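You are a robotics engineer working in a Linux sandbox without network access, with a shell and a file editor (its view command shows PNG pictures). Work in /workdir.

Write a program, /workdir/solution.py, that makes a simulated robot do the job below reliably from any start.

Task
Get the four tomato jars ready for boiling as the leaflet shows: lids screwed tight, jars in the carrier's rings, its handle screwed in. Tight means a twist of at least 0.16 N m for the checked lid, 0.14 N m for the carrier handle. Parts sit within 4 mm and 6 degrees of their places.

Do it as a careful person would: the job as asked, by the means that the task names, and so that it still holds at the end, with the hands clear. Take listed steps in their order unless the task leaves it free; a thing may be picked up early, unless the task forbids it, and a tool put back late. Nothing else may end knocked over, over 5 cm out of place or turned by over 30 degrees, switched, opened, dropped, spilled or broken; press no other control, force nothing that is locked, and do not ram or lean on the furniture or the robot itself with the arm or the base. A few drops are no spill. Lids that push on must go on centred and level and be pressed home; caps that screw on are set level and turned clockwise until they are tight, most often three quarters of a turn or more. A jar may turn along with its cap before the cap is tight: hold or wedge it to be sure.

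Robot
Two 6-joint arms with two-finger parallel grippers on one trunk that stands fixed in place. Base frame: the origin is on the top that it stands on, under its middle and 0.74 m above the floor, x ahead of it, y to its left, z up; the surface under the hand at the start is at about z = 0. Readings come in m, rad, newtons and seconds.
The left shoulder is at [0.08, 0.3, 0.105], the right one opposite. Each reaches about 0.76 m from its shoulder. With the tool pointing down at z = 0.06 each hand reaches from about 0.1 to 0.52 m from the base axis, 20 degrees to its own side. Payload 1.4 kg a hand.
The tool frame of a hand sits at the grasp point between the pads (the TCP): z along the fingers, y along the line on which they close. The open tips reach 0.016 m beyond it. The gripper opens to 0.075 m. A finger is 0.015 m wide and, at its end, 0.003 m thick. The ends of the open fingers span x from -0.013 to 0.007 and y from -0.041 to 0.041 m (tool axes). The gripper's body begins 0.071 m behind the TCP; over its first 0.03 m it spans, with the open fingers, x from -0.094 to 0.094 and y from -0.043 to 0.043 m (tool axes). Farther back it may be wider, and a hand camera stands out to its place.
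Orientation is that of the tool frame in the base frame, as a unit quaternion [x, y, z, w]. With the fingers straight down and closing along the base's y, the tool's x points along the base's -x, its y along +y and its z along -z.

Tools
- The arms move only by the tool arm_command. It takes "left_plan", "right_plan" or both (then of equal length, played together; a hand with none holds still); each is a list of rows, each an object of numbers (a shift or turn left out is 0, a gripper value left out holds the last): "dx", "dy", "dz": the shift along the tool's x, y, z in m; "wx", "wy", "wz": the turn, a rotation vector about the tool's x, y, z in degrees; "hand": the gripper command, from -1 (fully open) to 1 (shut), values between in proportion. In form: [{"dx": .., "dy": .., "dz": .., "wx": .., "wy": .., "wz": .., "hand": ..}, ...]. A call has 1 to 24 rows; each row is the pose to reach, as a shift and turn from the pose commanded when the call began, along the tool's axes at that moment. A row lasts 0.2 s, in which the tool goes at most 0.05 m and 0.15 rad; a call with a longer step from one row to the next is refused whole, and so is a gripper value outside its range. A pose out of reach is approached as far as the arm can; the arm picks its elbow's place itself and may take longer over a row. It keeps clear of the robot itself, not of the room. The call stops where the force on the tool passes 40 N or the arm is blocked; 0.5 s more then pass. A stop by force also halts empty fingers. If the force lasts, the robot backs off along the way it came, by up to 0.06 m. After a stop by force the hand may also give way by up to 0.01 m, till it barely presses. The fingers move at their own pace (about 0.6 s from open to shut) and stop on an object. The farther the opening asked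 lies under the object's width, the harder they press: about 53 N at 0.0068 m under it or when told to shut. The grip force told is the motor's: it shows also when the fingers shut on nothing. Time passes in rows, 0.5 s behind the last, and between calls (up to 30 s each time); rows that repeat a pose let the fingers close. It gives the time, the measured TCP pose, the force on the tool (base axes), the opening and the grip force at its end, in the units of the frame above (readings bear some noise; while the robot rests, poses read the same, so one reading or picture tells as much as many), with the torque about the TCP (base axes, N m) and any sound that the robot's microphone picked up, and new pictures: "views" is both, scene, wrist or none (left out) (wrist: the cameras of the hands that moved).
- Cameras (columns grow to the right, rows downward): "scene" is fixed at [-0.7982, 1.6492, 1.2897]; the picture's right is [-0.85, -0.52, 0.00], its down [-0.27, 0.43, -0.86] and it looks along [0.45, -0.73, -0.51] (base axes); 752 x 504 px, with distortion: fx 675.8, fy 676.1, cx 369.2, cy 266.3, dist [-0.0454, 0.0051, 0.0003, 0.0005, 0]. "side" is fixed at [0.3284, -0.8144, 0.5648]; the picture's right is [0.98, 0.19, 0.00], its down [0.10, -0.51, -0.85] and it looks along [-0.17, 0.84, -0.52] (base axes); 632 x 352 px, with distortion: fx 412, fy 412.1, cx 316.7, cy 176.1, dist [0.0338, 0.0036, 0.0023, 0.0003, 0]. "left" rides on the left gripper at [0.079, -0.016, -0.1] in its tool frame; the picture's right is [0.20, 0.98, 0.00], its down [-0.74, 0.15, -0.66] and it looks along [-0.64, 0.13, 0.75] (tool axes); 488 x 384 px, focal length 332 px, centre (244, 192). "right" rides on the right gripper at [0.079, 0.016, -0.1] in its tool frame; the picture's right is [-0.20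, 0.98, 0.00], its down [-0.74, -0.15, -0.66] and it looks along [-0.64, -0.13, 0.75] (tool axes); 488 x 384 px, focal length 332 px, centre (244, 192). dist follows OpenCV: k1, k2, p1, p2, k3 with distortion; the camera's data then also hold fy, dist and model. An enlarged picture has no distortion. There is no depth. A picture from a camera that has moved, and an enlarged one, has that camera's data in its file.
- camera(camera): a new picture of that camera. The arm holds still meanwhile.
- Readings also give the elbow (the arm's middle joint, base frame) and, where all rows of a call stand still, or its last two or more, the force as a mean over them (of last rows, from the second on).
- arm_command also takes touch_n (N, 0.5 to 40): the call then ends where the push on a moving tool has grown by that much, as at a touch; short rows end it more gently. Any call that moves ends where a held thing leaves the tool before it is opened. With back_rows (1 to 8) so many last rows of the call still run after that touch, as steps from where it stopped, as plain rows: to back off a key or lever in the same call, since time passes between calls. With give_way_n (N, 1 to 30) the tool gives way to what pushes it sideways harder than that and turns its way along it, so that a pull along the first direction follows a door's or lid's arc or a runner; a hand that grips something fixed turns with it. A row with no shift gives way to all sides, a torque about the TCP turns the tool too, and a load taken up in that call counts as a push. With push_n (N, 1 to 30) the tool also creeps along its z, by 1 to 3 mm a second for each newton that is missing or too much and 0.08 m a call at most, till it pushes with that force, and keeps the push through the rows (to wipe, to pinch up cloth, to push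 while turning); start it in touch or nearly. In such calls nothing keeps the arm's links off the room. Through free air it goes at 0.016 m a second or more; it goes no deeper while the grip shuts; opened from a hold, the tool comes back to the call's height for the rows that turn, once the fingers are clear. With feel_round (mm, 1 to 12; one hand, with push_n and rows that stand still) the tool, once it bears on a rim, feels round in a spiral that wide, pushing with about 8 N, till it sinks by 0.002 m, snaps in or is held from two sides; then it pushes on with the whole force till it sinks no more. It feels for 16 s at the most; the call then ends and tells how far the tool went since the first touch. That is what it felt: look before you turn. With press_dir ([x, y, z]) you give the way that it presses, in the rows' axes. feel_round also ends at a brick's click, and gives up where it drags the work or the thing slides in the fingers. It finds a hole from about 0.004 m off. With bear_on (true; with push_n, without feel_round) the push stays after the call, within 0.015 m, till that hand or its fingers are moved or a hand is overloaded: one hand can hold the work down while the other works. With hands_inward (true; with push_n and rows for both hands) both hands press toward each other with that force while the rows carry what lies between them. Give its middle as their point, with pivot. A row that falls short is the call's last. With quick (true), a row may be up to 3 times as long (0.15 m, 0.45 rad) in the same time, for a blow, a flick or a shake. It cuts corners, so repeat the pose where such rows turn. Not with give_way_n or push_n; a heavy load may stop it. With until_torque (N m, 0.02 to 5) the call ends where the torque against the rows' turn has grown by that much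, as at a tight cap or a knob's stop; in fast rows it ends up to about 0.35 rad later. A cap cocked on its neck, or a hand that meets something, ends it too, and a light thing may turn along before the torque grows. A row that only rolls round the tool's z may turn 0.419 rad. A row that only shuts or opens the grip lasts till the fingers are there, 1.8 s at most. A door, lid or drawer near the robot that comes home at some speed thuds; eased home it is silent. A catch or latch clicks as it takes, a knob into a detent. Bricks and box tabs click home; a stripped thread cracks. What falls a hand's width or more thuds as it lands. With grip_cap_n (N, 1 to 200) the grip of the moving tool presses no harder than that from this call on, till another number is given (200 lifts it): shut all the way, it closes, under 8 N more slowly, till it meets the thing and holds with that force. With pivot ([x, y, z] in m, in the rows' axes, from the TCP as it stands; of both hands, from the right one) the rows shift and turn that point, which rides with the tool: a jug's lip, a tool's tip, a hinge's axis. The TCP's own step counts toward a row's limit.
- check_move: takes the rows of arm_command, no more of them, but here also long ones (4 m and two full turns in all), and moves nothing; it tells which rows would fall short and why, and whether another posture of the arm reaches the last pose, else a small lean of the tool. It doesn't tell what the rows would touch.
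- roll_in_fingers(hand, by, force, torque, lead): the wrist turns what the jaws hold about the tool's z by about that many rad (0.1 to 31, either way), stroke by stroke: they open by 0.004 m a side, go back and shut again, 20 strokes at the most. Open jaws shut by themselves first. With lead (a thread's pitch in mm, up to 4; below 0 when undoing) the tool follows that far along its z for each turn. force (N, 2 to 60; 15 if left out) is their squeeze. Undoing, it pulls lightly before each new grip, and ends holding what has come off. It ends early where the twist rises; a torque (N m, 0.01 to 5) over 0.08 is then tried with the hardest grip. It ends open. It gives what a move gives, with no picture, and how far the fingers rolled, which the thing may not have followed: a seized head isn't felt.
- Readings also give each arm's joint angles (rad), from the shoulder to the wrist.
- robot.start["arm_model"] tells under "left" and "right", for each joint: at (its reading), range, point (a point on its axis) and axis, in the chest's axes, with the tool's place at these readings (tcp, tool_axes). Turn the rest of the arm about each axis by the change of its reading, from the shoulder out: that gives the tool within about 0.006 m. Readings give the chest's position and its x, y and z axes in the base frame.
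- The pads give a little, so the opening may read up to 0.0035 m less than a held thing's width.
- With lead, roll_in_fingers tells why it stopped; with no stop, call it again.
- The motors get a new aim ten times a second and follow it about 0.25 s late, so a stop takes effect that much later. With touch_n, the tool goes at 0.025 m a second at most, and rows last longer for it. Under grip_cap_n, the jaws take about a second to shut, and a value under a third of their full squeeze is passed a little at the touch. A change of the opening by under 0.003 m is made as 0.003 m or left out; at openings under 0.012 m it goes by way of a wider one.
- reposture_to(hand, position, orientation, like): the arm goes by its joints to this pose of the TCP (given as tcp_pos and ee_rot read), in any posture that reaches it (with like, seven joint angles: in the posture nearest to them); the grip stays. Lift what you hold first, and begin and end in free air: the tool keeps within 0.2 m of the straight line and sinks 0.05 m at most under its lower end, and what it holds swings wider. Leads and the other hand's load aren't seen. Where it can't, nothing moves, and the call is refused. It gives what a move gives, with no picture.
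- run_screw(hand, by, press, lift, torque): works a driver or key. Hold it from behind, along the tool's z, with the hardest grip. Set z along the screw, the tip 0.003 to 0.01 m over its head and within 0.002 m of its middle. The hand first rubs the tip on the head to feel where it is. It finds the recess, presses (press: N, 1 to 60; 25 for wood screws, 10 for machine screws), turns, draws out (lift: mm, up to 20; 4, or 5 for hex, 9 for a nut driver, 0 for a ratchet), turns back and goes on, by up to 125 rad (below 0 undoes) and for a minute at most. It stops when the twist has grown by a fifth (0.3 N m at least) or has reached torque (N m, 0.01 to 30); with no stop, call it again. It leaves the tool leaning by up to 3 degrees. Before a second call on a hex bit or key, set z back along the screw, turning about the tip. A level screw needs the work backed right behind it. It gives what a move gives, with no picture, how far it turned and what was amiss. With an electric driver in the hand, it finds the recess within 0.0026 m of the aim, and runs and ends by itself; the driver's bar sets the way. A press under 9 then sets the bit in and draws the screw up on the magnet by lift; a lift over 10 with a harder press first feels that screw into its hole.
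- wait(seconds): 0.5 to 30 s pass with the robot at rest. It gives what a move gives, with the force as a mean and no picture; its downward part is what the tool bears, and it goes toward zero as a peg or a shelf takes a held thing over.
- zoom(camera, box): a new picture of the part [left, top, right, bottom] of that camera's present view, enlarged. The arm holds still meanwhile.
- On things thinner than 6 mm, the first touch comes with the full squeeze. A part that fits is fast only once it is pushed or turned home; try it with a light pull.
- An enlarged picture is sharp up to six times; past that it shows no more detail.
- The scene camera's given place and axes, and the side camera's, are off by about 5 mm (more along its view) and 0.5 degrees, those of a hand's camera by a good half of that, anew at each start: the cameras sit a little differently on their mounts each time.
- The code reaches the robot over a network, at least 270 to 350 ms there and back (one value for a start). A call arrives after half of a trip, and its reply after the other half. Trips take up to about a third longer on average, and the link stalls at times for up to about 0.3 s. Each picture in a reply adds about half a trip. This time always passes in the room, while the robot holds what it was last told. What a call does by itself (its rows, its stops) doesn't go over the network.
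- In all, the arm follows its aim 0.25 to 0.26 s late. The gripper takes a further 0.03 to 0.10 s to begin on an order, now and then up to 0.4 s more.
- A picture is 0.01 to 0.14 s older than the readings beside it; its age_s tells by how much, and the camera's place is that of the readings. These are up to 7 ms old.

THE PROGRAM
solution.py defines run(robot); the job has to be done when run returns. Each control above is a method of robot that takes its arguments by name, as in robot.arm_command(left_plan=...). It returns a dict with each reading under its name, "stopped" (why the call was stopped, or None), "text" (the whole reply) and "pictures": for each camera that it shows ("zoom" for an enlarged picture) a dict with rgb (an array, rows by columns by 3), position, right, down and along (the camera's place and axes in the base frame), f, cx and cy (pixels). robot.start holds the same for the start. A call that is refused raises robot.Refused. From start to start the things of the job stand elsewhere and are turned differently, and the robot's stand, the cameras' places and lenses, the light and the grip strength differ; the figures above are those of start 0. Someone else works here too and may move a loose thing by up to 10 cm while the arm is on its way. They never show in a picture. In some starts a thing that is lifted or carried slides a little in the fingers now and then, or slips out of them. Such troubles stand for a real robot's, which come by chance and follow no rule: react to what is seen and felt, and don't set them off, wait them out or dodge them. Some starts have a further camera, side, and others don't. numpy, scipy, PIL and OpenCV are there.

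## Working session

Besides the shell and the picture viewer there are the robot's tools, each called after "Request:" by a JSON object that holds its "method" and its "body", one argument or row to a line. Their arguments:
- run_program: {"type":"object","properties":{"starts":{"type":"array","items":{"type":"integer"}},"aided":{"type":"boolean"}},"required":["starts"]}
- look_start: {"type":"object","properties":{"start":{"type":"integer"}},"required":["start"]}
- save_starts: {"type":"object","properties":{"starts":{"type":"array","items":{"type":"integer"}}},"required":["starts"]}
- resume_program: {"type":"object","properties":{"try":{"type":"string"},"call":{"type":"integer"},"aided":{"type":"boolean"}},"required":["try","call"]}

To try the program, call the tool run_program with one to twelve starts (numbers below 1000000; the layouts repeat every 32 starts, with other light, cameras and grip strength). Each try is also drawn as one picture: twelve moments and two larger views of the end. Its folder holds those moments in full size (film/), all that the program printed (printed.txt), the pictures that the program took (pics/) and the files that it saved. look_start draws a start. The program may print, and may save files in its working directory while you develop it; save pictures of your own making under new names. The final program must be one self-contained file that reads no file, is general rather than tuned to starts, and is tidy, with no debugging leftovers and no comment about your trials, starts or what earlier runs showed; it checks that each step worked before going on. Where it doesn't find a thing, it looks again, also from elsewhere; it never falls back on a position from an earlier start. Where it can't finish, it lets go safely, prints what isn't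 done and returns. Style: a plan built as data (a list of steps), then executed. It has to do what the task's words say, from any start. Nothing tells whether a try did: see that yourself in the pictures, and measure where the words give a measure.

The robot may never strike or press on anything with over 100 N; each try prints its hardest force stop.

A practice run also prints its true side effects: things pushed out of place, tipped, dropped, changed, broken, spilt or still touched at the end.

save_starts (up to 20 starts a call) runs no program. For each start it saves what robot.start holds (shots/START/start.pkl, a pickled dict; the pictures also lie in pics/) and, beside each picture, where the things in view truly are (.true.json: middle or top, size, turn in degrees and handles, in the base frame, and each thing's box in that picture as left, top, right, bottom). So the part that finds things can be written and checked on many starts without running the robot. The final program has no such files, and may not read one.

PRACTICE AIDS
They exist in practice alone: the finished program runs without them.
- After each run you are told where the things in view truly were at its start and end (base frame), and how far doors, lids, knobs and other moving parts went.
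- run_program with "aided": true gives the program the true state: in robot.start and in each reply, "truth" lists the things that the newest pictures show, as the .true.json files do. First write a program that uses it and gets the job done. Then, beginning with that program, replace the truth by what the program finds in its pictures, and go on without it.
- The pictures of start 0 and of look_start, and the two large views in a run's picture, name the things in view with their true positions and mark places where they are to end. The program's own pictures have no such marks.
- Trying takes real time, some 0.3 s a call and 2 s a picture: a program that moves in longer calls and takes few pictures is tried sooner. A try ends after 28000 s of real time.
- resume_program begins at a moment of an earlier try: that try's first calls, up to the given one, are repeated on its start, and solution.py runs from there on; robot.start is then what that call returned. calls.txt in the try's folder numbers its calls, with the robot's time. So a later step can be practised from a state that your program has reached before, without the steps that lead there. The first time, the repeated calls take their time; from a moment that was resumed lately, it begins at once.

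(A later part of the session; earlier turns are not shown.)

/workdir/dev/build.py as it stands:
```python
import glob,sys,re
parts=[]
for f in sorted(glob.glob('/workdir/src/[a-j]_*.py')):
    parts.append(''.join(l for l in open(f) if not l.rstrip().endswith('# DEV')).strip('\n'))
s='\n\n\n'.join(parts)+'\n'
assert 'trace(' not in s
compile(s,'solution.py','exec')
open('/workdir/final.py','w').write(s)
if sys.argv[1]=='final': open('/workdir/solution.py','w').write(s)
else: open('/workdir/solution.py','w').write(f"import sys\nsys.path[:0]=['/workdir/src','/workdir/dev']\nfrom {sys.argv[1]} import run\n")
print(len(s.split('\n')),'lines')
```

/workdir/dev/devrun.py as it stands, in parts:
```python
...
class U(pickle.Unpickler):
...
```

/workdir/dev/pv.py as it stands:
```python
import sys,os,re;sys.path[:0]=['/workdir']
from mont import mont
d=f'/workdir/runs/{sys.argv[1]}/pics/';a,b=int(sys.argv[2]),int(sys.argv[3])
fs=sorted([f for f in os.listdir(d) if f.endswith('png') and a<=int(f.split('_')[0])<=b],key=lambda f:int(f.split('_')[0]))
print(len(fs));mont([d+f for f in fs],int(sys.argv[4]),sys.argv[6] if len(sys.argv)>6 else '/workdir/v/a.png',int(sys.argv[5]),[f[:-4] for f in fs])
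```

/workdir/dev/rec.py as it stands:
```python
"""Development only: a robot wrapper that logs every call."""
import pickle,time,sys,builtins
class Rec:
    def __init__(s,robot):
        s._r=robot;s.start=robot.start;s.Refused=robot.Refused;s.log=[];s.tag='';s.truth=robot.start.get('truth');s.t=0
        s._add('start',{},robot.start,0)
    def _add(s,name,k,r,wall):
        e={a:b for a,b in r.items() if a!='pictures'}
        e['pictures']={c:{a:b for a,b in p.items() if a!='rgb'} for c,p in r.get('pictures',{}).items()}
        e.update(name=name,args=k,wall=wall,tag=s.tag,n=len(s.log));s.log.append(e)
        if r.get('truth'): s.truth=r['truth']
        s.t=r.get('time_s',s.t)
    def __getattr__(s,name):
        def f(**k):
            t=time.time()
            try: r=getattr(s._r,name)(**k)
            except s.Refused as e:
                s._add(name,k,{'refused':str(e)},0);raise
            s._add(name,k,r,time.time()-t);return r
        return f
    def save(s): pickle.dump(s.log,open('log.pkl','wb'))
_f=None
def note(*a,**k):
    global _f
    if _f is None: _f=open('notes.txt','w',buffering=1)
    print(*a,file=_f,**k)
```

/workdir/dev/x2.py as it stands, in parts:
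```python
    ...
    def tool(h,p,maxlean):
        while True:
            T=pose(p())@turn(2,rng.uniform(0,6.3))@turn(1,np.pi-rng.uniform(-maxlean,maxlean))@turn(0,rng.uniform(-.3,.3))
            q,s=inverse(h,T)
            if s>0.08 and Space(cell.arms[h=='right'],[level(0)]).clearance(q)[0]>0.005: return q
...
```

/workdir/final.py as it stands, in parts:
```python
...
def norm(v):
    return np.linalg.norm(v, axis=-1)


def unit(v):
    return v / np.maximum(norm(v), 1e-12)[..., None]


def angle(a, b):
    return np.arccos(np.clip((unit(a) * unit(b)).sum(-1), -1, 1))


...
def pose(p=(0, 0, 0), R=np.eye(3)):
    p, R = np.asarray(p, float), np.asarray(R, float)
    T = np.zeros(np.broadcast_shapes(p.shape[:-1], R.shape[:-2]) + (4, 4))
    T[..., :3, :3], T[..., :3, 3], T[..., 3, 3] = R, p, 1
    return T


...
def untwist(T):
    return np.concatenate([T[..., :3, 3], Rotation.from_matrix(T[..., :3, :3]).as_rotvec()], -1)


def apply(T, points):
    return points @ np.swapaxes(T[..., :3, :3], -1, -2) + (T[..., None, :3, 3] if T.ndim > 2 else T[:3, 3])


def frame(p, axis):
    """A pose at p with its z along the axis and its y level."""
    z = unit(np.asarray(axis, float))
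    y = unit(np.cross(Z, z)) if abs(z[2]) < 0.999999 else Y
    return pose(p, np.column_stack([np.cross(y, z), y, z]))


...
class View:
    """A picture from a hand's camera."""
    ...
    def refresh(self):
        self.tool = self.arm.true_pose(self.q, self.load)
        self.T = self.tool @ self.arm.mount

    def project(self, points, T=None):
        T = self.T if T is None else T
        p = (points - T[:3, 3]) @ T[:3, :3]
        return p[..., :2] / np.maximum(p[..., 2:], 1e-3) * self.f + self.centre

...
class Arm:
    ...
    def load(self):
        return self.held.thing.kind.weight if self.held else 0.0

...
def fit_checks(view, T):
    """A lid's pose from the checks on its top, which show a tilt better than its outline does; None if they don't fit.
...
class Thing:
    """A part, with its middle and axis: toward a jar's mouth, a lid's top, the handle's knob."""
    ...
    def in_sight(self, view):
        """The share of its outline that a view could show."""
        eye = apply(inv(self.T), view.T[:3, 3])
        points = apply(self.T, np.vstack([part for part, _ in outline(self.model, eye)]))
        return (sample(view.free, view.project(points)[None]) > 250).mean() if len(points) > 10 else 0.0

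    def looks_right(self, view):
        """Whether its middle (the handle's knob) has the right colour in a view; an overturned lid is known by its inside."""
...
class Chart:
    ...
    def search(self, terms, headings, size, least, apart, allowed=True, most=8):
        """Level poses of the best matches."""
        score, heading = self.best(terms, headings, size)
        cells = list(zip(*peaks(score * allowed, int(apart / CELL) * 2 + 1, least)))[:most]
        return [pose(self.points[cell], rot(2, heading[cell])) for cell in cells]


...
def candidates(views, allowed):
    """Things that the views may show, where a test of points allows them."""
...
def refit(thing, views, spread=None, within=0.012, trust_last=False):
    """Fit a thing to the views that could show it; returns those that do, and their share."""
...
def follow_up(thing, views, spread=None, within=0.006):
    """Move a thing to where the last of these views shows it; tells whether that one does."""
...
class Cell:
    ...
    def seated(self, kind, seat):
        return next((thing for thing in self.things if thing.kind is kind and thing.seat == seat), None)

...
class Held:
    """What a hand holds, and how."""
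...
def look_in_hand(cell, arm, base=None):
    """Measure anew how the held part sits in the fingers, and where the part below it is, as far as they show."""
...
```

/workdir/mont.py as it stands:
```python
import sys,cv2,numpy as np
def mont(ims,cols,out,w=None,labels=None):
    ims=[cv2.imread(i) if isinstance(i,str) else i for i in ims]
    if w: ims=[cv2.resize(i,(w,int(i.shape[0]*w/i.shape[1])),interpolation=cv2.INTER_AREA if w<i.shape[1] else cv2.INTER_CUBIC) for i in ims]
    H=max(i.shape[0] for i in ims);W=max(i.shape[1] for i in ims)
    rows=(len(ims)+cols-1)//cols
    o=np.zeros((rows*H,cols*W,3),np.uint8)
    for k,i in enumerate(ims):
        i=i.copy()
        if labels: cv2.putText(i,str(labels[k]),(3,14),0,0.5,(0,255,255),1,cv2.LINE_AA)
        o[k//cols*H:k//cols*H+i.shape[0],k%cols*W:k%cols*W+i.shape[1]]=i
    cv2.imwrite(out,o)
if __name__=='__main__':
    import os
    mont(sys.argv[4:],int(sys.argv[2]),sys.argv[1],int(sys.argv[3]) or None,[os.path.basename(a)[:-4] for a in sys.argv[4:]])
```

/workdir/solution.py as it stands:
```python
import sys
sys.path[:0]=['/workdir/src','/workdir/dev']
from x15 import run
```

```bash
cd /workdir && awk '$1>840 && $1<950' runs/051_start96004/notes.txt | cut -c1-230; echo; awk '$1>340 && $1<420' runs/051_start96031/notes.txt | cut -c1-230
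```

```text
 849.0 c395 v112 last look lid[447 -74  16] t1 h-37 err[ 1.   0.8 -0.2] tt0 ty74 True
 858.3 c402 v112 at grip l[442.2 -69.6  27.6] F[ 6.4 -6.9  2.6] M0.00 w70.0 g0 off[ 0.  -0.3 -1.7] 0.2deg
 859.6 c403 v112 closed l[441.8 -69.5  28.1] F[ 6.4 -5.8  1.3] M0.00 w52.5 g46
 864.4 c406 v113 checks
 864.4 c406 v113 in hand lid[365 148 160] t1 h-84 err[ 1.6  1.7 -0. ] tt0 ty148 True [ 0.4  0.   0.8  0.  -0.6  0. ]
 864.4 c406 v113 base jar[365 151  50] t0 h-139 err[3.  1.6 0.2] tt0 ty-86 True
 875.6 c415 v113 hover l[358.1 146.6 109.5] F[ 2.4 -0.7  1.7] M-0.04 w52.5 g46 off[-0.3 -0.3  0. ] 0.3deg
 883.0 c418 v114 checks
 883.0 c418 v114 in hand lid[364 150  90] t0 h-25 err[ 1.6  0.5 -1. ] tt0 ty149 True [-0.2  0.   0.   0.   0.   0. ]
 883.0 c418 v114 down l[357.4 147.1 101.3] F[ 0.3 -1.3 11.2] M0.04 w52.5 g46 off[-1.1  0.2 -1.2] 0.3deg lid[364 150  90] t0 h-25 err[ 1.6  0.5 -1. ] tt0 ty149 -0.14
 892.8 c424 v116 inspect lid[364 151  90] t1 h30 err[ 2.3  0.9 -0.8] tt0 ty149 2 2
 892.8 c424 v116 confirm lid[364 151  90] t1 h30 err[ 2.3  0.9 -0.8] tt0 ty149 True True [-0.6  0.2 -0.8]
 892.8 c424 v116 STEP screw lid 2 down
 898.6 c428 v118 inspect lid[364 151  90] t1 h34 err[ 2.1  0.7 -1.2] tt0 ty149 2 2
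 898.6 c428 v118 again lid[364 151  90] t1 h34 err[ 2.1  0.7 -1.2] tt0 ty149
 898.6 c428 v118 strokes left 15 124
 907.7 c433 v118 at grip l[360.6 146.9  98.6] F[ 3.1 -1.6  1.8] M0.01 w65.5 g0 off[ 0.2  0.6 -0.5] 0.3deg
 909.4 c434 v118 closed l[360.4 146.6  98.4] F[-0.3  0.8  0.6] M-0.06 w52.2 g54
 916.6 c436 v118 stroke l[361.4 154.9  93.8] F[-2.2  2.1 22.6] M0.07 w52.2 g53 123 None
 924.4 c440 v118 closed l[360.  146.9  98.6] F[-1.8  1.7 -0.2] M0.01 w52.5 g45
 931.5 c442 v118 stroke l[362.5 154.4  93.5] F[-3.7  1.6 19.6] M0.09 w52.5 g45 123 None
 939.9 c446 v118 closed l[360.5 145.7  99. ] F[-1.1  1.  -0.2] M-0.05 w52.5 g45
 945.1 c448 v118 stroke l[360.4 148.4  97.6] F[-2.9 -0.3  2.4] M-0.02 w52.5 g44 27 stopped in row 7 (left hand): the torque grew by the amount 
 949.8 c451 v118 closed l[360.2 145.8  99.4] F[ 4.4 -1.4  3.5] M-0.06 w52.2 g47

 343.2 c158 v59 in hand jar[192  74 157] t89 h-120 err[ 0.7 -1.4  0.6] tt86 ty107 True [0.9 0.  1.9 0.  0.3 0. ]
 353.6 c166 v59 hover r[198.6  78.2  48.1] F[-2.  -5.4 -3. ] M0.05 w55.3 g48 off[ 0.3 -0.5  0.4] 0.4deg
 360.9 c168 v59 down r[198.5  78.2  34.3] F[0.2 3.3 4.9] M0.00 w55.3 g47 off[ 0.2 -0.5  0.6] 0.1deg True jar[192  74 157] t89 h-120 err[ -2.3  -0.4 126.6] tt87 ty113
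 375.9 c175 v61 inspect jar[195  73  31] t90 h-121 err[0.3 0.1 3. ] tt90 ty149 2 2
 375.9 c175 v61 plan jar[195  73  31] t90 h-121 err[0.3 0.1 3. ] tt90 ty149 2.73 right 12 [145  23  41] [   0    0 1000]
 398.8 c179 v62 last look jar[195  72  29] t91 h-121 err[-0.3 -0.6  0.6] tt90 ty149 True
 407.5 c185 v62 at grip r[189.8  64.3  25.8] F[-0.8 -3.7 -0.7] M0.01 w72.0 g0 off[ 0.3  0.5 -0.5] 0.3deg
 408.8 c186 v62 closed r[190.7  64.   26.1] F[-1.1  0.5  1.2] M-0.03 w55.3 g48
 416.3 c189 v63 in hand jar[145  21 154] t2 h139 err[ 1.9 -1.3  0.1] tt1 ty-41 False [0. 0. 0. 0. 0. 0.]
```

```bash
cd /workdir && ls runs/*/notes.txt | sed 's/runs\///; s/_start.*//' | uniq -c | tr '\n' ' '; cat dev/data.py | head -40; du -sh runs; nproc
```

```text
      1 006       2 007       2 008       1 009       1 010       1 011       1 012       2 013       4 014       4 015       1 016       1 017       1 019       1 020       1 021       1 022       4 023       8 024       6 025      10 026       2 027       1 029       1 032       1 033      12 034      12 035      12 037       8 038       1 039       1 040       1 041       1 042       3 046       2 051 import sys,pickle,time,glob;sys.path[:0]=['/workdir','/workdir/src','/workdir/dev']
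from d_calib import *
from mont import mont
np.set_printoptions(precision=2,suppress=True,linewidth=190)
def loadviews(run):
    D=pickle.load(open(f'/workdir/runs/{run}/views.pkl','rb'));arms={}
    for h in SIDE:
        a=Arm.__new__(Arm);a.hand=h;a.errors=ERROR_MEAN.copy();a.load=0.;a.given_mount=D['mount'][h];arms[h]=a
    V=[]
    for i,d in enumerate(D['views']):
        v=View.__new__(View);v.__dict__.update(d);v.arm=arms[d['hand']];v.load=d.get('load',0.);v.i=i;v.refresh();V.append(v)
    log=pickle.load(open(f'/workdir/runs/{run}/log.pkl','rb'))
    return arms,V,D['truth'],log
def named(tr,n): return [t for t in tr if n in t['name']]
def loadcal(run):
    """views with the arms' calibrated errors"""
    arms,V,tr,log=loadviews(run);D=pickle.load(open(f'/workdir/runs/{run}/views.pkl','rb'))
    for h,a in arms.items(): a.errors=D['errors'][h]
    for v in V: v.refresh()
    return arms,V,tr
RUNS=[f'013_start{s}' for s in (0,6,8,16,20,24,27,29)]
17G	runs
2
```

```bash
cd /workdir/dev && python3 build.py x14; cd ..; python3 mont.py v/a.png 3 488 runs/048_start96031/pics/{419,421,423}_zoom.png
```

```text
2357 lines
```

Request:
{"method": "resume_program", "body": {
  "try": "048_start96031",
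  "call": 377,
  "aided": true
}}

```text
start 96031: the program ran to its end; ended at 803 s after 2 calls; force stops 0; side effects: none; picture: runs/052_start96031/film.png
truly, at the start (base frame, m): jar carrier middle [0.375, 0.021, 0.016], turned 93.0 degrees; tomato jar middle [0.302, 0.328, 0.051], turned -156.0 degrees; tomato jar middle [0.282, 0.11, 0.027], turned 158.0 degrees; tomato jar middle [0.43, 0.351, 0.051], turned 10.0 degrees; tomato jar middle [0.386, 0.19, 0.051], turned 2.0 degrees; checked lid middle [0.235, -0.126, 0.016], turned -10.0 degrees; checked lid middle [0.232, -0.279, 0.016], turned 55.0 degrees; checked lid middle [0.443, -0.126, 0.015], turned -56.0 degrees; checked lid middle [0.388, -0.287, 0.016], turned -107.0 degrees; carrier handle middle [0.342, -0.178, 0.024], turned 92.0 degrees; jar board middle [0.342, 0.284, 0.005], turned -88.0 degrees; lid board middle [0.335, -0.223, 0.011], turned -90.0 degrees; trivet base middle [0.575, 0.367, 0.011], turned -90.0 degrees; preserves leaflet middle [0.595, 0.027, 0.133], turned -90.0 degrees
truly, at the end (base frame, m): jar carrier middle [0.374, 0.022, 0.016], turned 93.0 degrees; tomato jar middle [0.302, 0.328, 0.051], turned -156.0 degrees; tomato jar middle [0.415, -0.017, 0.05], turned 72.0 degrees; tomato jar middle [0.43, 0.351, 0.051], turned 10.0 degrees; tomato jar middle [0.386, 0.19, 0.051], turned 2.0 degrees; checked lid middle [0.235, -0.126, 0.016], turned -10.0 degrees; checked lid middle [0.232, -0.279, 0.016], turned 55.0 degrees; checked lid middle [0.443, -0.126, 0.015], turned -56.0 degrees; checked lid middle [0.388, -0.287, 0.016], turned -107.0 degrees; carrier handle middle [0.342, -0.178, 0.024], turned 92.0 degrees; preserves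 leaflet middle [0.595, 0.027, 0.133], turned -90.0 degrees; jar board middle [0.342, 0.284, 0.005], turned -88.0 degrees; lid board middle [0.335, -0.223, 0.011], turned -90.0 degrees; trivet base middle [0.575, 0.367, 0.011], turned -90.0 degrees
left [0.378, 0.0912, 0.153] z [-0.01 -0.71 -0.71] x [-0.18 -0.69  0.7 ] w 0.0746 g 0.0 F [0.3, 0.8, 2.1]
right [0.1697, -0.4128, 0.2575] z [ 0.29 -0.37 -0.88] x [-0.57  0.67 -0.48] w 0.0746 g 0.0 F [0.3, 0.6, 0.1]
[('jar carrier', [0.374, 0.022, 0.016], 0, 93.0), ('tomato jar', [0.302, 0.328, 0.051], 0, -156.0), ('tomato jar', [0.415, -0.017, 0.05], 0, 72.0), ('tomato jar', [0.43, 0.351, 0.051], 0, 10.0), ('tomato jar', [0.386, 0.19, 0.051], 0, 2.0)]
```

View /workdir/v/a.png

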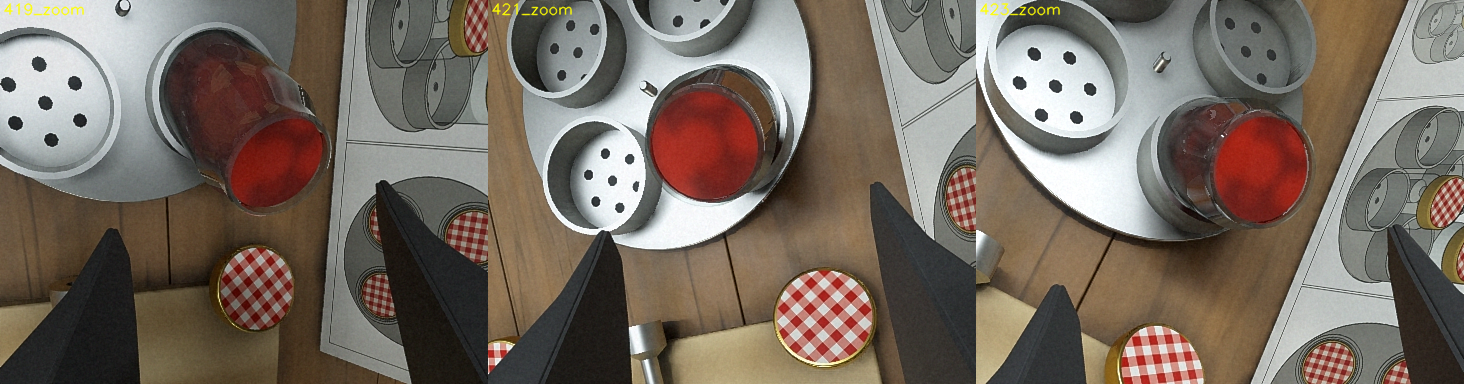

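```bash
cd /workdir && cat > dev/rp.py <<'E'
"""views from a run's saved pictures, with the calibration of a dev run on the same start"""
import sys,json,os,glob;sys.path[:0]=['/workdir','/workdir/src','/workdir/dev']
import devrun
from devrun import *
from mont import mont
def tr(*w): print('   ',*[ (f"{x.kind.name}{(x.at*1e3).round().astype(int)} t{np.degrees(angle(x.T[:3,2],Z)):.0f}" if isinstance(x,Thing) else x) for x in w])
for m in (g_cell,h_plan,i_skill,j_main): m.trace=tr
def state(run,t):
    f=min(glob.glob(f'/workdir/runs/{run}/state_*.pkl'),key=lambda f:abs(float(f.split('state_')[1][:-4])-t));print(f)
    return U(open(f,'rb')).load()[0]
def pic(cell,run,n,hand=None,width=OPENING,load=0.):
    f=glob.glob(f'/workdir/runs/{run}/pics/{n:03d}_*.png')[0];j=json.load(open(f[:-3]+'json'));j['rgb']=cv2.imread(f)[...,::-1].copy()
    hand=hand or f.split('_')[-1][:-4]
    arm=[a for a in cell.arms if a.hand==hand][0];arm.width=width
    v=View(arm,j);v.n=n;v.load=load;v.refresh();return v
def numbers(run,a,b,kinds=('left','right','zoom')):
    return sorted(int(f.split('_')[0]) for f in os.listdir(f'/workdir/runs/{run}/pics') if f.endswith('png') and a<=int(f.split('_')[0])<=b and f.split('_')[1][:-4] in kinds)
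E
cat > dev/y1.py <<'E'
from rp import *
cell=state('051_start96031',180);R='048_start96031'
print([a.white for a in cell.arms])
V=[pic(cell,R,n,'right') for n in (419,421,423)]
t=Thing(JAR,pose([.415,-.017,.05]))
for v in V:
    print(v.n,t.in_sight(v),t.looks_right(v),v.project(t.at+0.04*Z))
g,s=refit(t,V);tr(t,len(g),s)
print(numbers(R,330,425,('left','right')),numbers(R,330,425,('zoom',)))
S=[pic(cell,R,n) for n in numbers(R,345,402,('left','right'))]
for thing in candidates(S,lambda p:p[...,0]<0.52)+[Thing(JAR,pose([.415,-.017,.05]))]:
    was=thing.at;g,s=refit(thing,S);tr(thing,(was*1e3).round(),len(g),round(s,2))
E
cd dev && python3 y1.py; python3 pv.py 048_start96031 396 423 5 300
```

```text
/workdir/runs/051_start96031/state_169.3.pkl
[array([1., 1., 1.]), array([1., 1., 1.])]
419 1.0 False [257.7  95.4]
421 1.0 False [180.1  89.9]
423 1.0 False [292.3 105.7]
    jar[422 -40  53] t0 1 0.1739130434782609
[331, 333, 351, 353, 356, 358, 360, 363, 365, 367, 369, 371, 373, 376, 378, 382, 384, 386, 388, 390, 392, 394, 396, 398] [336, 338, 340, 343, 345, 349, 401, 404, 407, 409, 411, 413, 415, 417, 419, 421, 423]
    jar[385 190  52] t0 [390. 192.  47.] 5 0.86
    jar[431 353  51] t0 [435. 354.  47.] 4 0.83
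    jar[424 -40  49] t0 [426. -42.  47.] 2 0.15
    jar[303 328  51] t0 [306. 330.  47.] 3 0.54
    jar[430 -25  37] t83 [438. -18.  30.] 5 0.3
    jar[405 200  22] t109 [405. 198.  30.] 2 0.14
    jar[440 361  41] t78 [444. 360.  30.] 3 0.18
    jar[ 462 -131   21] t61 [ 450. -126.   30.] 2 0.12
    jar[311 342  27] t79 [309. 333.  30.] 2 0.12
    jar[ 393 -302   21] t61 [ 390. -285.   30.] 1 0.04
    jar[ 232 -144   23] t89 [ 237. -129.   30.] 2 0.13
    lid[ 445 -126   12] t20 [ 444. -123.   14.] 5 0.76
    lid[ 235 -126   13] t2 [ 234. -126.   14.] 6 0.88
    lid[ 388 -284   16] t1 [ 387. -285.   14.] 7 0.81
    lid[304 327  21] t32 [306. 327.  14.] 1 0.09
    lid[436 354  14] t31 [432. 351.  14.] 2 0.15
    lid[388 192  13] t27 [387. 189.  14.] 0 0.0
    lid[ 233 -277   15] t6 [ 234. -282.   14.] 1 0.18
    lid[454 -23  18] t13 [453. -27.  14.] 0 0.0
    lid[443 657  13] t13 [444. 663.  14.] 0 0.0
    lid[  64 -225   16] t13 [  69. -228.   14.] 0 0.0
    lid[516 407   9] t20 [498. 399.  14.] 0 0.0
    lid[ 517 -134   19] t32 [ 519. -135.   14.] 0 0.0
    lid[-55 -99  14] t171 [-51. -93.  12.] 0 0.0
    lid[-61 -86  32] t119 [-54. -93.  30.] 0 0.0
    lid[-58 -90  30] t72 [-54. -93.  30.] 0 0.0
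    lid[ 428 -139   29] t82 [ 420. -135.   30.] 0 0.0
    lid[ 421 -133   34] t94 [ 420. -135.   30.] 0 0.0
    handle[ 343 -177   23] t88 [ 345. -177.   20.] 4 0.49
    handle[ 37 266  21] t86 [ 39. 267.  20.] 1 0.27
    handle[ 90 308  15] t86 [ 93. 306.  20.] 1 0.08
    handle[  -2 -505   19] t89 [   0. -507.   20.] 1 0.21
    jar[424 -38  52] t0 [415. -17.  50.] 1 0.08
13
```

View /workdir/v/a.png

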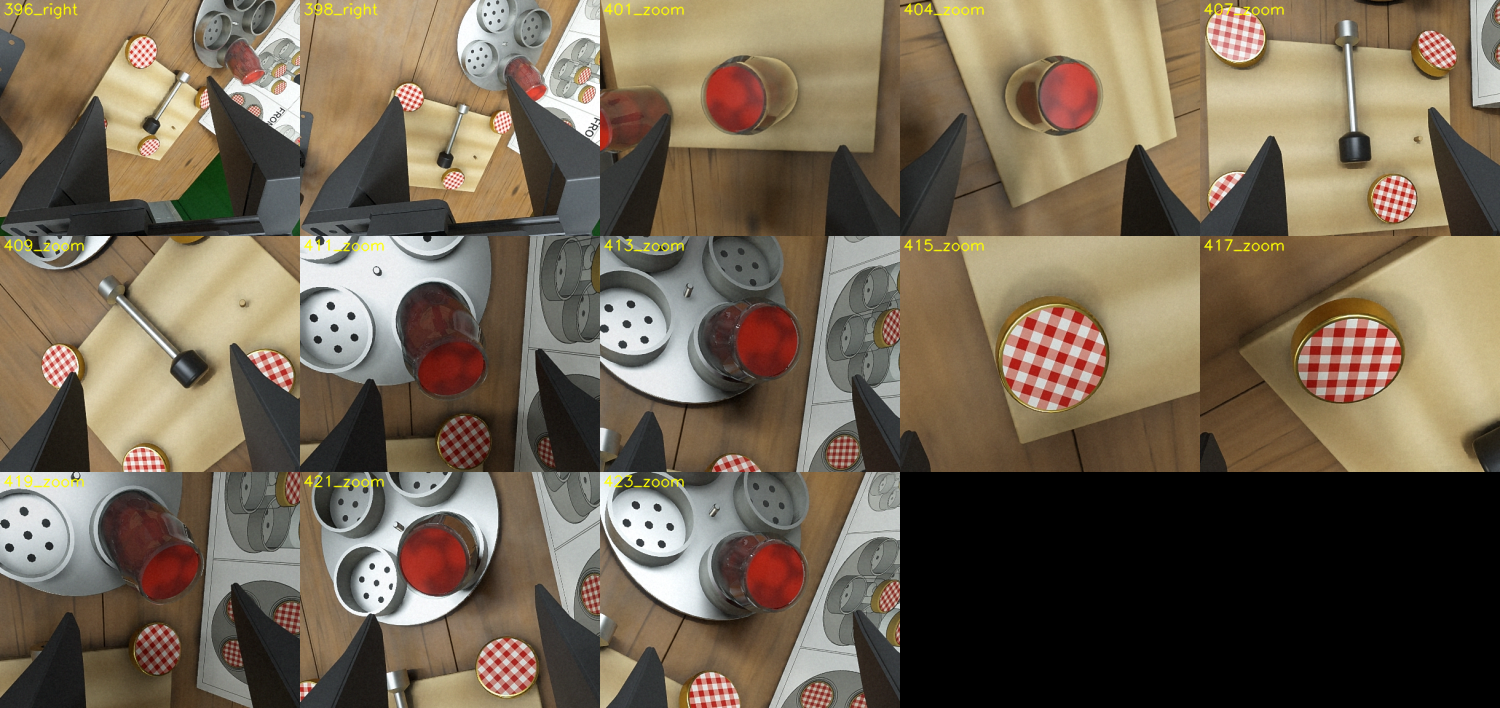

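```bash
cd /workdir && cat > dev/y2.py <<'E'
from rp import *
ims=[]
def draw(v,t):
    im=v.rgb[...,::-1].copy()
    for z,r in((0.041,0.0235),(0.02,0.028),(-0.01,0.028),(-0.041,0.028)):
        cv2.polylines(im,[v.project(apply(t.T,r*CIRCLE+z*Z)).astype(np.int32)],True,(0,255,0),1)
    ims.append(im)
for dev,R,hand,ns,at in(('051_start96031','048_start96031','right',(411,413,419,421,423),[.424,-.04,.05]),('051_start96004','048_start96004','left',(634,636,638,640),[.328,.166,.05])):
    cell=state(dev,300)
    V=[pic(cell,R,n,hand) for n in ns]
    rings=apply(cell.carrier,RINGS);ring=rings[norm(rings-at).argmin()]
    mouth=np.array(at)+0.04*Z;ax=unit(mouth-ring-0.015*Z)
    t=Thing(JAR,frame(mouth-0.041*ax,ax));tr(t,ring*1e3)
    for k in range(2):
        g,s=refit(t,V,[0.015,0.006,0.2,0.2]);tr(t,len(g),s,t.T[:3,2]*100,(apply(t.T,0.041*Z)-ring)*1e3)
    for v in V[:4]: draw(v,t)
    for pair in itertools.combinations(V,2):
        u=Thing(JAR,frame(mouth-0.041*ax,ax));g,s=refit(u,pair,[0.015,0.006,0.2,0.2]);tr('pair',u,len(g),round(s,2),u.T[:3,2]*100)
mont(ims,4,'../v/a.png',380)
E
cd dev && python3 y2.py; cat x13.py
```

```text
/workdir/runs/051_start96031/state_270.1.pkl
    jar[421 -28  51] t18 [418.1 -16.4   0. ]
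    jar[422 -29  57] t23 5 0.8532159540064679 [  6.9 -38.6  92. ] [  6.3 -28.6  94.3]
    jar[422 -29  57] t23 5 0.8532159540064679 [  6.9 -38.6  92. ] [  6.3 -28.7  94.3]
    pair jar[422 -29  56] t23 2 0.74 [  6.7 -38.8  91.9]
    pair jar[421 -29  57] t23 2 0.74 [  7.3 -38.5  92. ]
    pair jar[421 -30  57] t23 2 0.78 [  9.8 -37.6  92.1]
    pair jar[422 -29  56] t23 2 0.74 [  6.7 -38.7  92. ]
    pair jar[422 -28  56] t23 2 0.73 [  5.6 -39.4  91.7]
    pair jar[421 -29  59] t25 2 0.77 [  8.9 -40.5  91. ]
    pair jar[423 -27  56] t25 2 0.69 [  4.3 -42.2  90.6]
    pair jar[421 -29  56] t23 2 0.77 [  7.9 -37.5  92.3]
    pair jar[422 -29  56] t23 2 0.75 [  5.6 -39.2  91.8]
    pair jar[421 -29  59] t25 2 0.78 [  9.2 -40.7  90.9]
/workdir/runs/051_start96004/state_285.4.pkl
    jar[345 158  53] t27 [362.  149.5   0. ]
    jar[342 161  57] t38 4 0.8386128974460267 [-57.7  19.9  79.2] [-44.   20.1  89.5]
    jar[343 161  59] t40 4 0.4583918234879322 [-60.1  22.6  76.6] [-43.9  20.3  90.8]
    pair jar[341 161  57] t38 2 0.75 [-56.7  22.2  79.3]
    pair jar[342 162  56] t38 2 0.77 [-57.6  19.7  79.3]
    pair jar[343 162  57] t39 2 0.76 [-59.7  19.6  77.8]
    pair jar[341 161  57] t36 2 0.75 [-56.   19.8  80.4]
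    pair jar[341 161  58] t37 2 0.71 [-57.4  19.7  79.4]
    pair jar[342 162  57] t38 2 0.76 [-58.8  18.   78.8]
"""test harness: only sets parts"""
from devrun import *
@runner
def run(cell):
    j_main.TRIES=4
    plan=[s for s in make_plan() if s.act in(map_table,seat_jar,set_lid)]
    remaining=carry_out(cell,plan);trace('MARK');clear_hands(cell)
    print("Not done from: "+remaining[0].name if remaining else "All done.")
```

View /workdir/v/a.png

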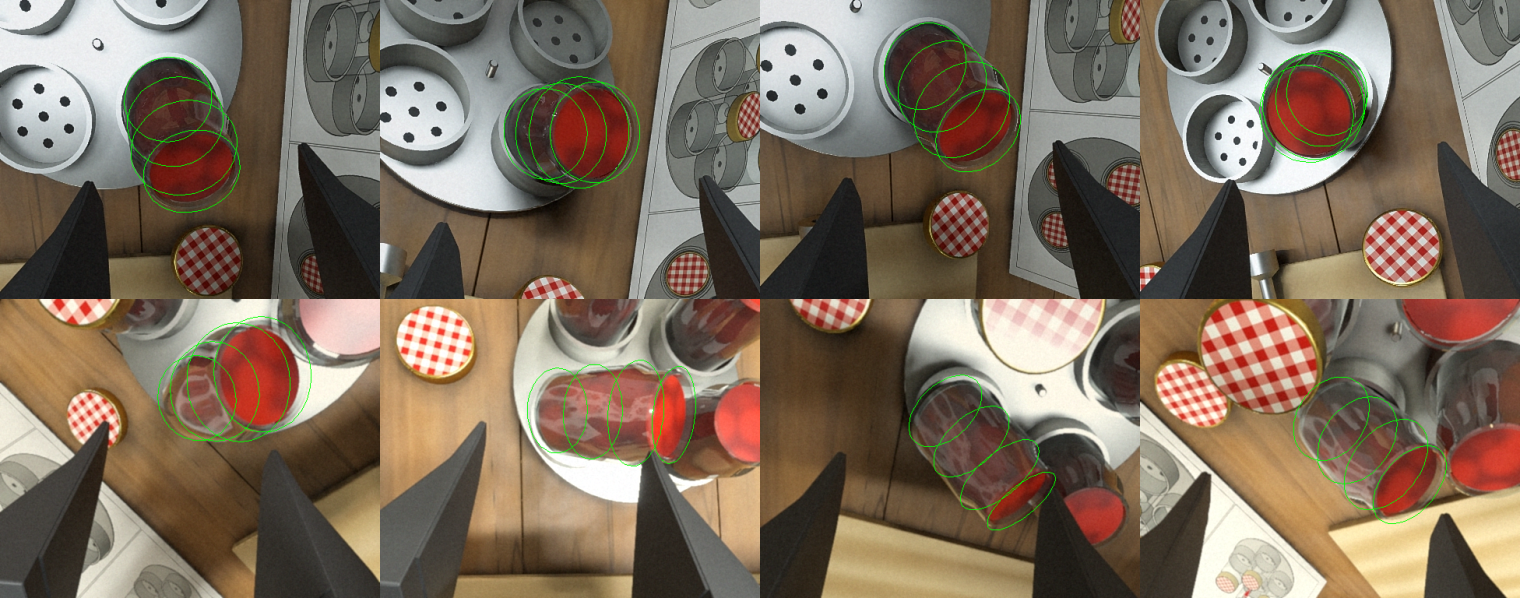

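```bash
cd /workdir && cat > dev/y3.py <<'E'
import glob,re,pickle,numpy as np
np.set_printoptions(precision=1,suppress=True,linewidth=200)
def err(l): 
    m=re.search(r'err\[([^\]]*)\]',l);return np.array(m[1].split(),float) if m else np.full(3,np.nan)
rows=[]
for f in sorted(glob.glob('/workdir/runs/03[4578]_*/notes.txt')):
    L=open(f).read().split('\n');hands=[v['hand'] for v in pickle.load(open(f[:-9]+'views.pkl','rb'))];cur=None
    for l in L:
        if 'STEP' in l:
            if cur and 'base' in cur and cur['downs']: rows.append(cur)
            cur=dict(f=f[14:-10],t=l.split()[0],downs=[]) if 'set lid' in l else None
        elif cur is not None:
            v=int(l.split()[2][1:]) if len(l.split())>3 and l.split()[2][1:].isdigit() else None
            if ' again jar' in l and v<=len(hands): cur['meas']=hands[v-1];cur['again']=err(l);cur['base']=err(l);cur['seen']=False
            if ' in hand lid' in l and not cur['downs'] and 'hov' not in cur: cur['lid']=err(l)
            if ' base jar' in l: cur['base']=err(l);cur['seen']=l.endswith('True')
            if ' hover ' in l and float(re.search(r'\[([^\]]*)\]',l)[1].split()[2])>90: cur['hov']=l.split()[4][0]
            if ' down ' in l and 'hov' in cur: cur['downs'].append(l.split()[-1])
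for same in(True,False):
  for seen in (True,False):
    R=[r for r in rows if 'meas' in r and (r['meas'][0]==r['hov'])==same and r['seen']==seen]
    if not R: continue
    e=np.array([np.linalg.norm((r['base']-r['lid'])[:2]) for r in R]);e0=np.array([np.linalg.norm((r['again']-r['lid'])[:2]) for r in R])
    print('same',same,'seen',seen,len(R),'err',np.nanpercentile(e,[50,90,100]),'before base',np.nanpercentile(e0,[50,90,100]),'retries',[(r['f'],r['t'],r['downs']) for r in R if len(r['downs'])>1])
E
python3 dev/y3.py
```

```text
same True seen True 35 err [ 0.9  1.5 82.7] before base [ 1.3  2.5 82. ] retries []
same True seen False 31 err [  1.1   2.1 124.4] before base [  1.1   2.1 124.4] retries [('037_start39', '863.7', ['1.42', '1.19', '1.12', '1.08', '1.2', '1.23', '1.16', '1.19', 'ty61']), ('038_start1', '891.5', ['1.03', '-0.01'])]
same False seen True 16 err [0.9 1.8 2.7] before base [1.7 2.8 5.6] retries []
same False seen False 23 err [1.4 2.6 3.6] before base [1.5 2.6 3.6] retries []
```

```bash
cd /workdir && cat > dev/y4.py <<'E'
from rp import *
cell=state('051_start96004',892);R='048_start96004';arm=cell.arms[0]
jar=cell.seated(JAR,1);lid=cell.seated(LID,1)
t=Thing(JAR,jar.T);g,s=refit(t,[pic(cell,R,n,'right') for n in(449,451)]);tr('jar by right',t,s);jar.T=pose([*t.at[:2],0.05])
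t=Thing(JAR,jar.T);g,s=refit(t,[pic(cell,R,n,'left') for n in(205,207)]);tr('jar by left',t,s)
arm.held=Held(lid,GRIPS[LID][5])
for n in (470,479,490,502,513,524,536,547,558):
    v=pic(cell,R,n,width=0.0523);cell.view=lambda a:v
    print(n,v.tool[:3,3]*1e3);look_in_hand(cell,arm,jar if n==470 else None);print('      axis',lid.T[:3,2]*100,'lean',np.degrees(np.arctan2(arm.held.grip.T[0,2],-arm.held.grip.T[2,2])))
E
cd dev; python3 y4.py
```

```text
/workdir/runs/051_start96004/state_892.8.pkl
    jar by right jar[363 148  52] t0 0.6608695652173913
    jar by left jar[363 148  51] t0 0.7454545454545455
470 [354.1 142.8 172.3]
    checks
    in hand lid[358 146 161] t1 True [-4.2  0.   1.9  0.  -1.1  0. ]
    base jar[365 150  50] t0 True
      axis [ -0.6  -0.6 100. ] lean 28.939929527744948
479 [358.3 147.3 107.2]
    in hand lid[359 150 101] t6 True [-2.3  0.   5.6  0.  -0.4  0. ]
      axis [ 2.  -9.4 99.5] lean 28.574010491681555
490 [363.3 151.2 106.6]
    in hand lid[363 152 102] t4 True [-2.3  0.   1.6  0.  -0.1  0. ]
      axis [ 3.  -7.2 99.7] lean 28.48835059057677
502 [361.5 154.  107.1]
    in hand lid[359 154 104] t5 True [-2.2  0.   1.   0.   0.2  0. ]
      axis [ 4.  -6.9 99.7] lean 28.733933892262943
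513 [365.9 151.4 102.6]
    in hand lid[362 150 102] t8 True [-1.2  0.   3.1  0.   6.4  0. ]
      axis [13.5 -3.4 99. ] lean 35.11889736197135
524 [364.  155.4 101.7]
    in hand lid[361 154 101] t0 False [ 0.  0.  0.  0. -0.  0.]
      axis [ -0.1  -0.1 100. ] lean 35.11889736197135
536 [363.7 155.1 101.2]
    in hand lid[360 154 101] t1 False [ 0.  0.  0.  0. -0.  0.]
      axis [ -0.8  -0.5 100. ] lean 35.11889736197135
547 [359.7 161.7 106.9]
    in hand lid[356 160 106] t2 False [ 0.  0.  0.  0. -0.  0.]
      axis [ 3.2 -2.3 99.9] lean 35.11889736197135
558 [359.1 162.  107. ]
    in hand lid[356 161 106] t3 False [ 0.  0.  0.  0. -0.  0.]
      axis [ 4.2 -1.4 99.9] lean 35.11889736197135
```

```bash
cd /workdir && cat > dev/y5.py <<'E'
import glob,re,pickle,numpy as np,cv2
np.set_printoptions(precision=1,suppress=True,linewidth=200)
def err(l): 
    m=re.search(r'err\[([^\]]*)\]',l);return np.array(m[1].split(),float) if m else np.full(3,np.nan)
rows=[]
for f in sorted(glob.glob('/workdir/runs/03[78]_*/notes.txt')):
    L=open(f).read().split('\n');V=pickle.load(open(f[:-9]+'views.pkl','rb'))
    for p,l in zip(L,L[1:]):
        if ' in hand lid' in l:
            v=int(l.split()[2][1:])
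            if v>len(V): continue
            at=np.array(re.search(r'lid\[([^\]]*)\]',l)[1].split(),float)/1e3;d=V[v-1]['T'][:3,3]-at
            tt=int(re.search(r' tt(\d+)',l)[1]) if ' tt' in l else 99
            if tt<20: rows.append((np.degrees(np.arccos(d[2]/np.linalg.norm(d))),'checks' in p,' True ' in l,err(l)@d/np.linalg.norm(d),np.linalg.norm(err(l)[:2]),f[14:-10],v))
for lo,hi in((0,30),(30,50),(50,60),(60,90)):
    for c,s in((1,1),(0,1),(0,0)):
        R=[r for r in rows if lo<=r[0]<hi and r[1]==c and r[2]==s]
        if R: print(lo,hi,'checks',c,'shown',s,len(R),'depth err',np.percentile([r[3] for r in R],[0,10,50,90,100]),'xy',np.percentile([r[4] for r in R],[50,90,100]))
E
python3 dev/y5.py; cat > dev/y6.py <<'E'
from rp import *
cell=state('051_start96004',892);R='048_start96004';arm=cell.arms[0];g=GRIPS[LID][5]
ims=[]
for n in (470,479,490,502):
    v=pic(cell,R,n,width=0.0523);T0=v.tool@inv(g.T);t=Thing(LID,T0)
    s=follow_up(t,[v],[.004,.004,.12,.12],.01);print(n,'outline',s,untwist(inv(T0)@t.T)*[1e3,1e3,1e3,57,57,57])
    im=cv2.resize(v.rgb[...,::-1],None,fx=3,fy=3,interpolation=cv2.INTER_CUBIC)
    for T,c in((T0,(0,255,0)),(t.T,(255,0,0))):
        for p in v.project(apply(T,0.0249*CIRCLE+0.006*Z))*3+1: cv2.circle(im,tuple(p.astype(int)),1,c,-1)
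        C=fit_checks(v,T);print('   checks',None if C is None else untwist(inv(T0)@C)*[1e3,1e3,1e3,57,57,57])
    ims.append(im[300:660,480:980])
mont(ims,4,'../v/a.png',400)
E
cd dev; python3 y6.py
```

```text
0 30 checks 1 shown 1 57 depth err [-1.4 -1.   0.1  1.   2.2] xy [1.3 2.5 3.2]
30 50 checks 1 shown 1 71 depth err [-1.5 -0.8  0.1  0.8  1.3] xy [1.2 1.9 2.4]
50 60 checks 1 shown 1 20 depth err [-2.5 -1.  -0.1  1.2  1.7] xy [1.3 2.8 6.5]
60 90 checks 1 shown 1 8 depth err [-0.1  0.1  0.5  1.   1.1] xy [1.5 2.5 3. ]
/workdir/runs/051_start96004/state_892.8.pkl
470 outline False [ 0. -0.  0.  0. -0.  0.]
   checks [-4.2  1.4  1.9  0.2 -1.1 -0. ]
   checks [-4.2  1.4  1.9  0.2 -1.1 -0. ]
479 outline True [-3.8  2.5  6.4  5.4 -2.1 -0. ]
   checks [-4.3  1.5  2.2  0.2  1.9 -0. ]
   checks None
490 outline False [ 0. -0. -0.  0.  0. -0.]
   checks [-6.3 -3.   2.4  0.1  3.  -0. ]
   checks [-6.3 -3.   2.4  0.1  3.  -0. ]
502 outline True [-3.2  1.9  6.9  4.5 -2.8  0. ]
   checks [-6.  -2.9  2.4 -0.2  2.9  0. ]
   checks None
```

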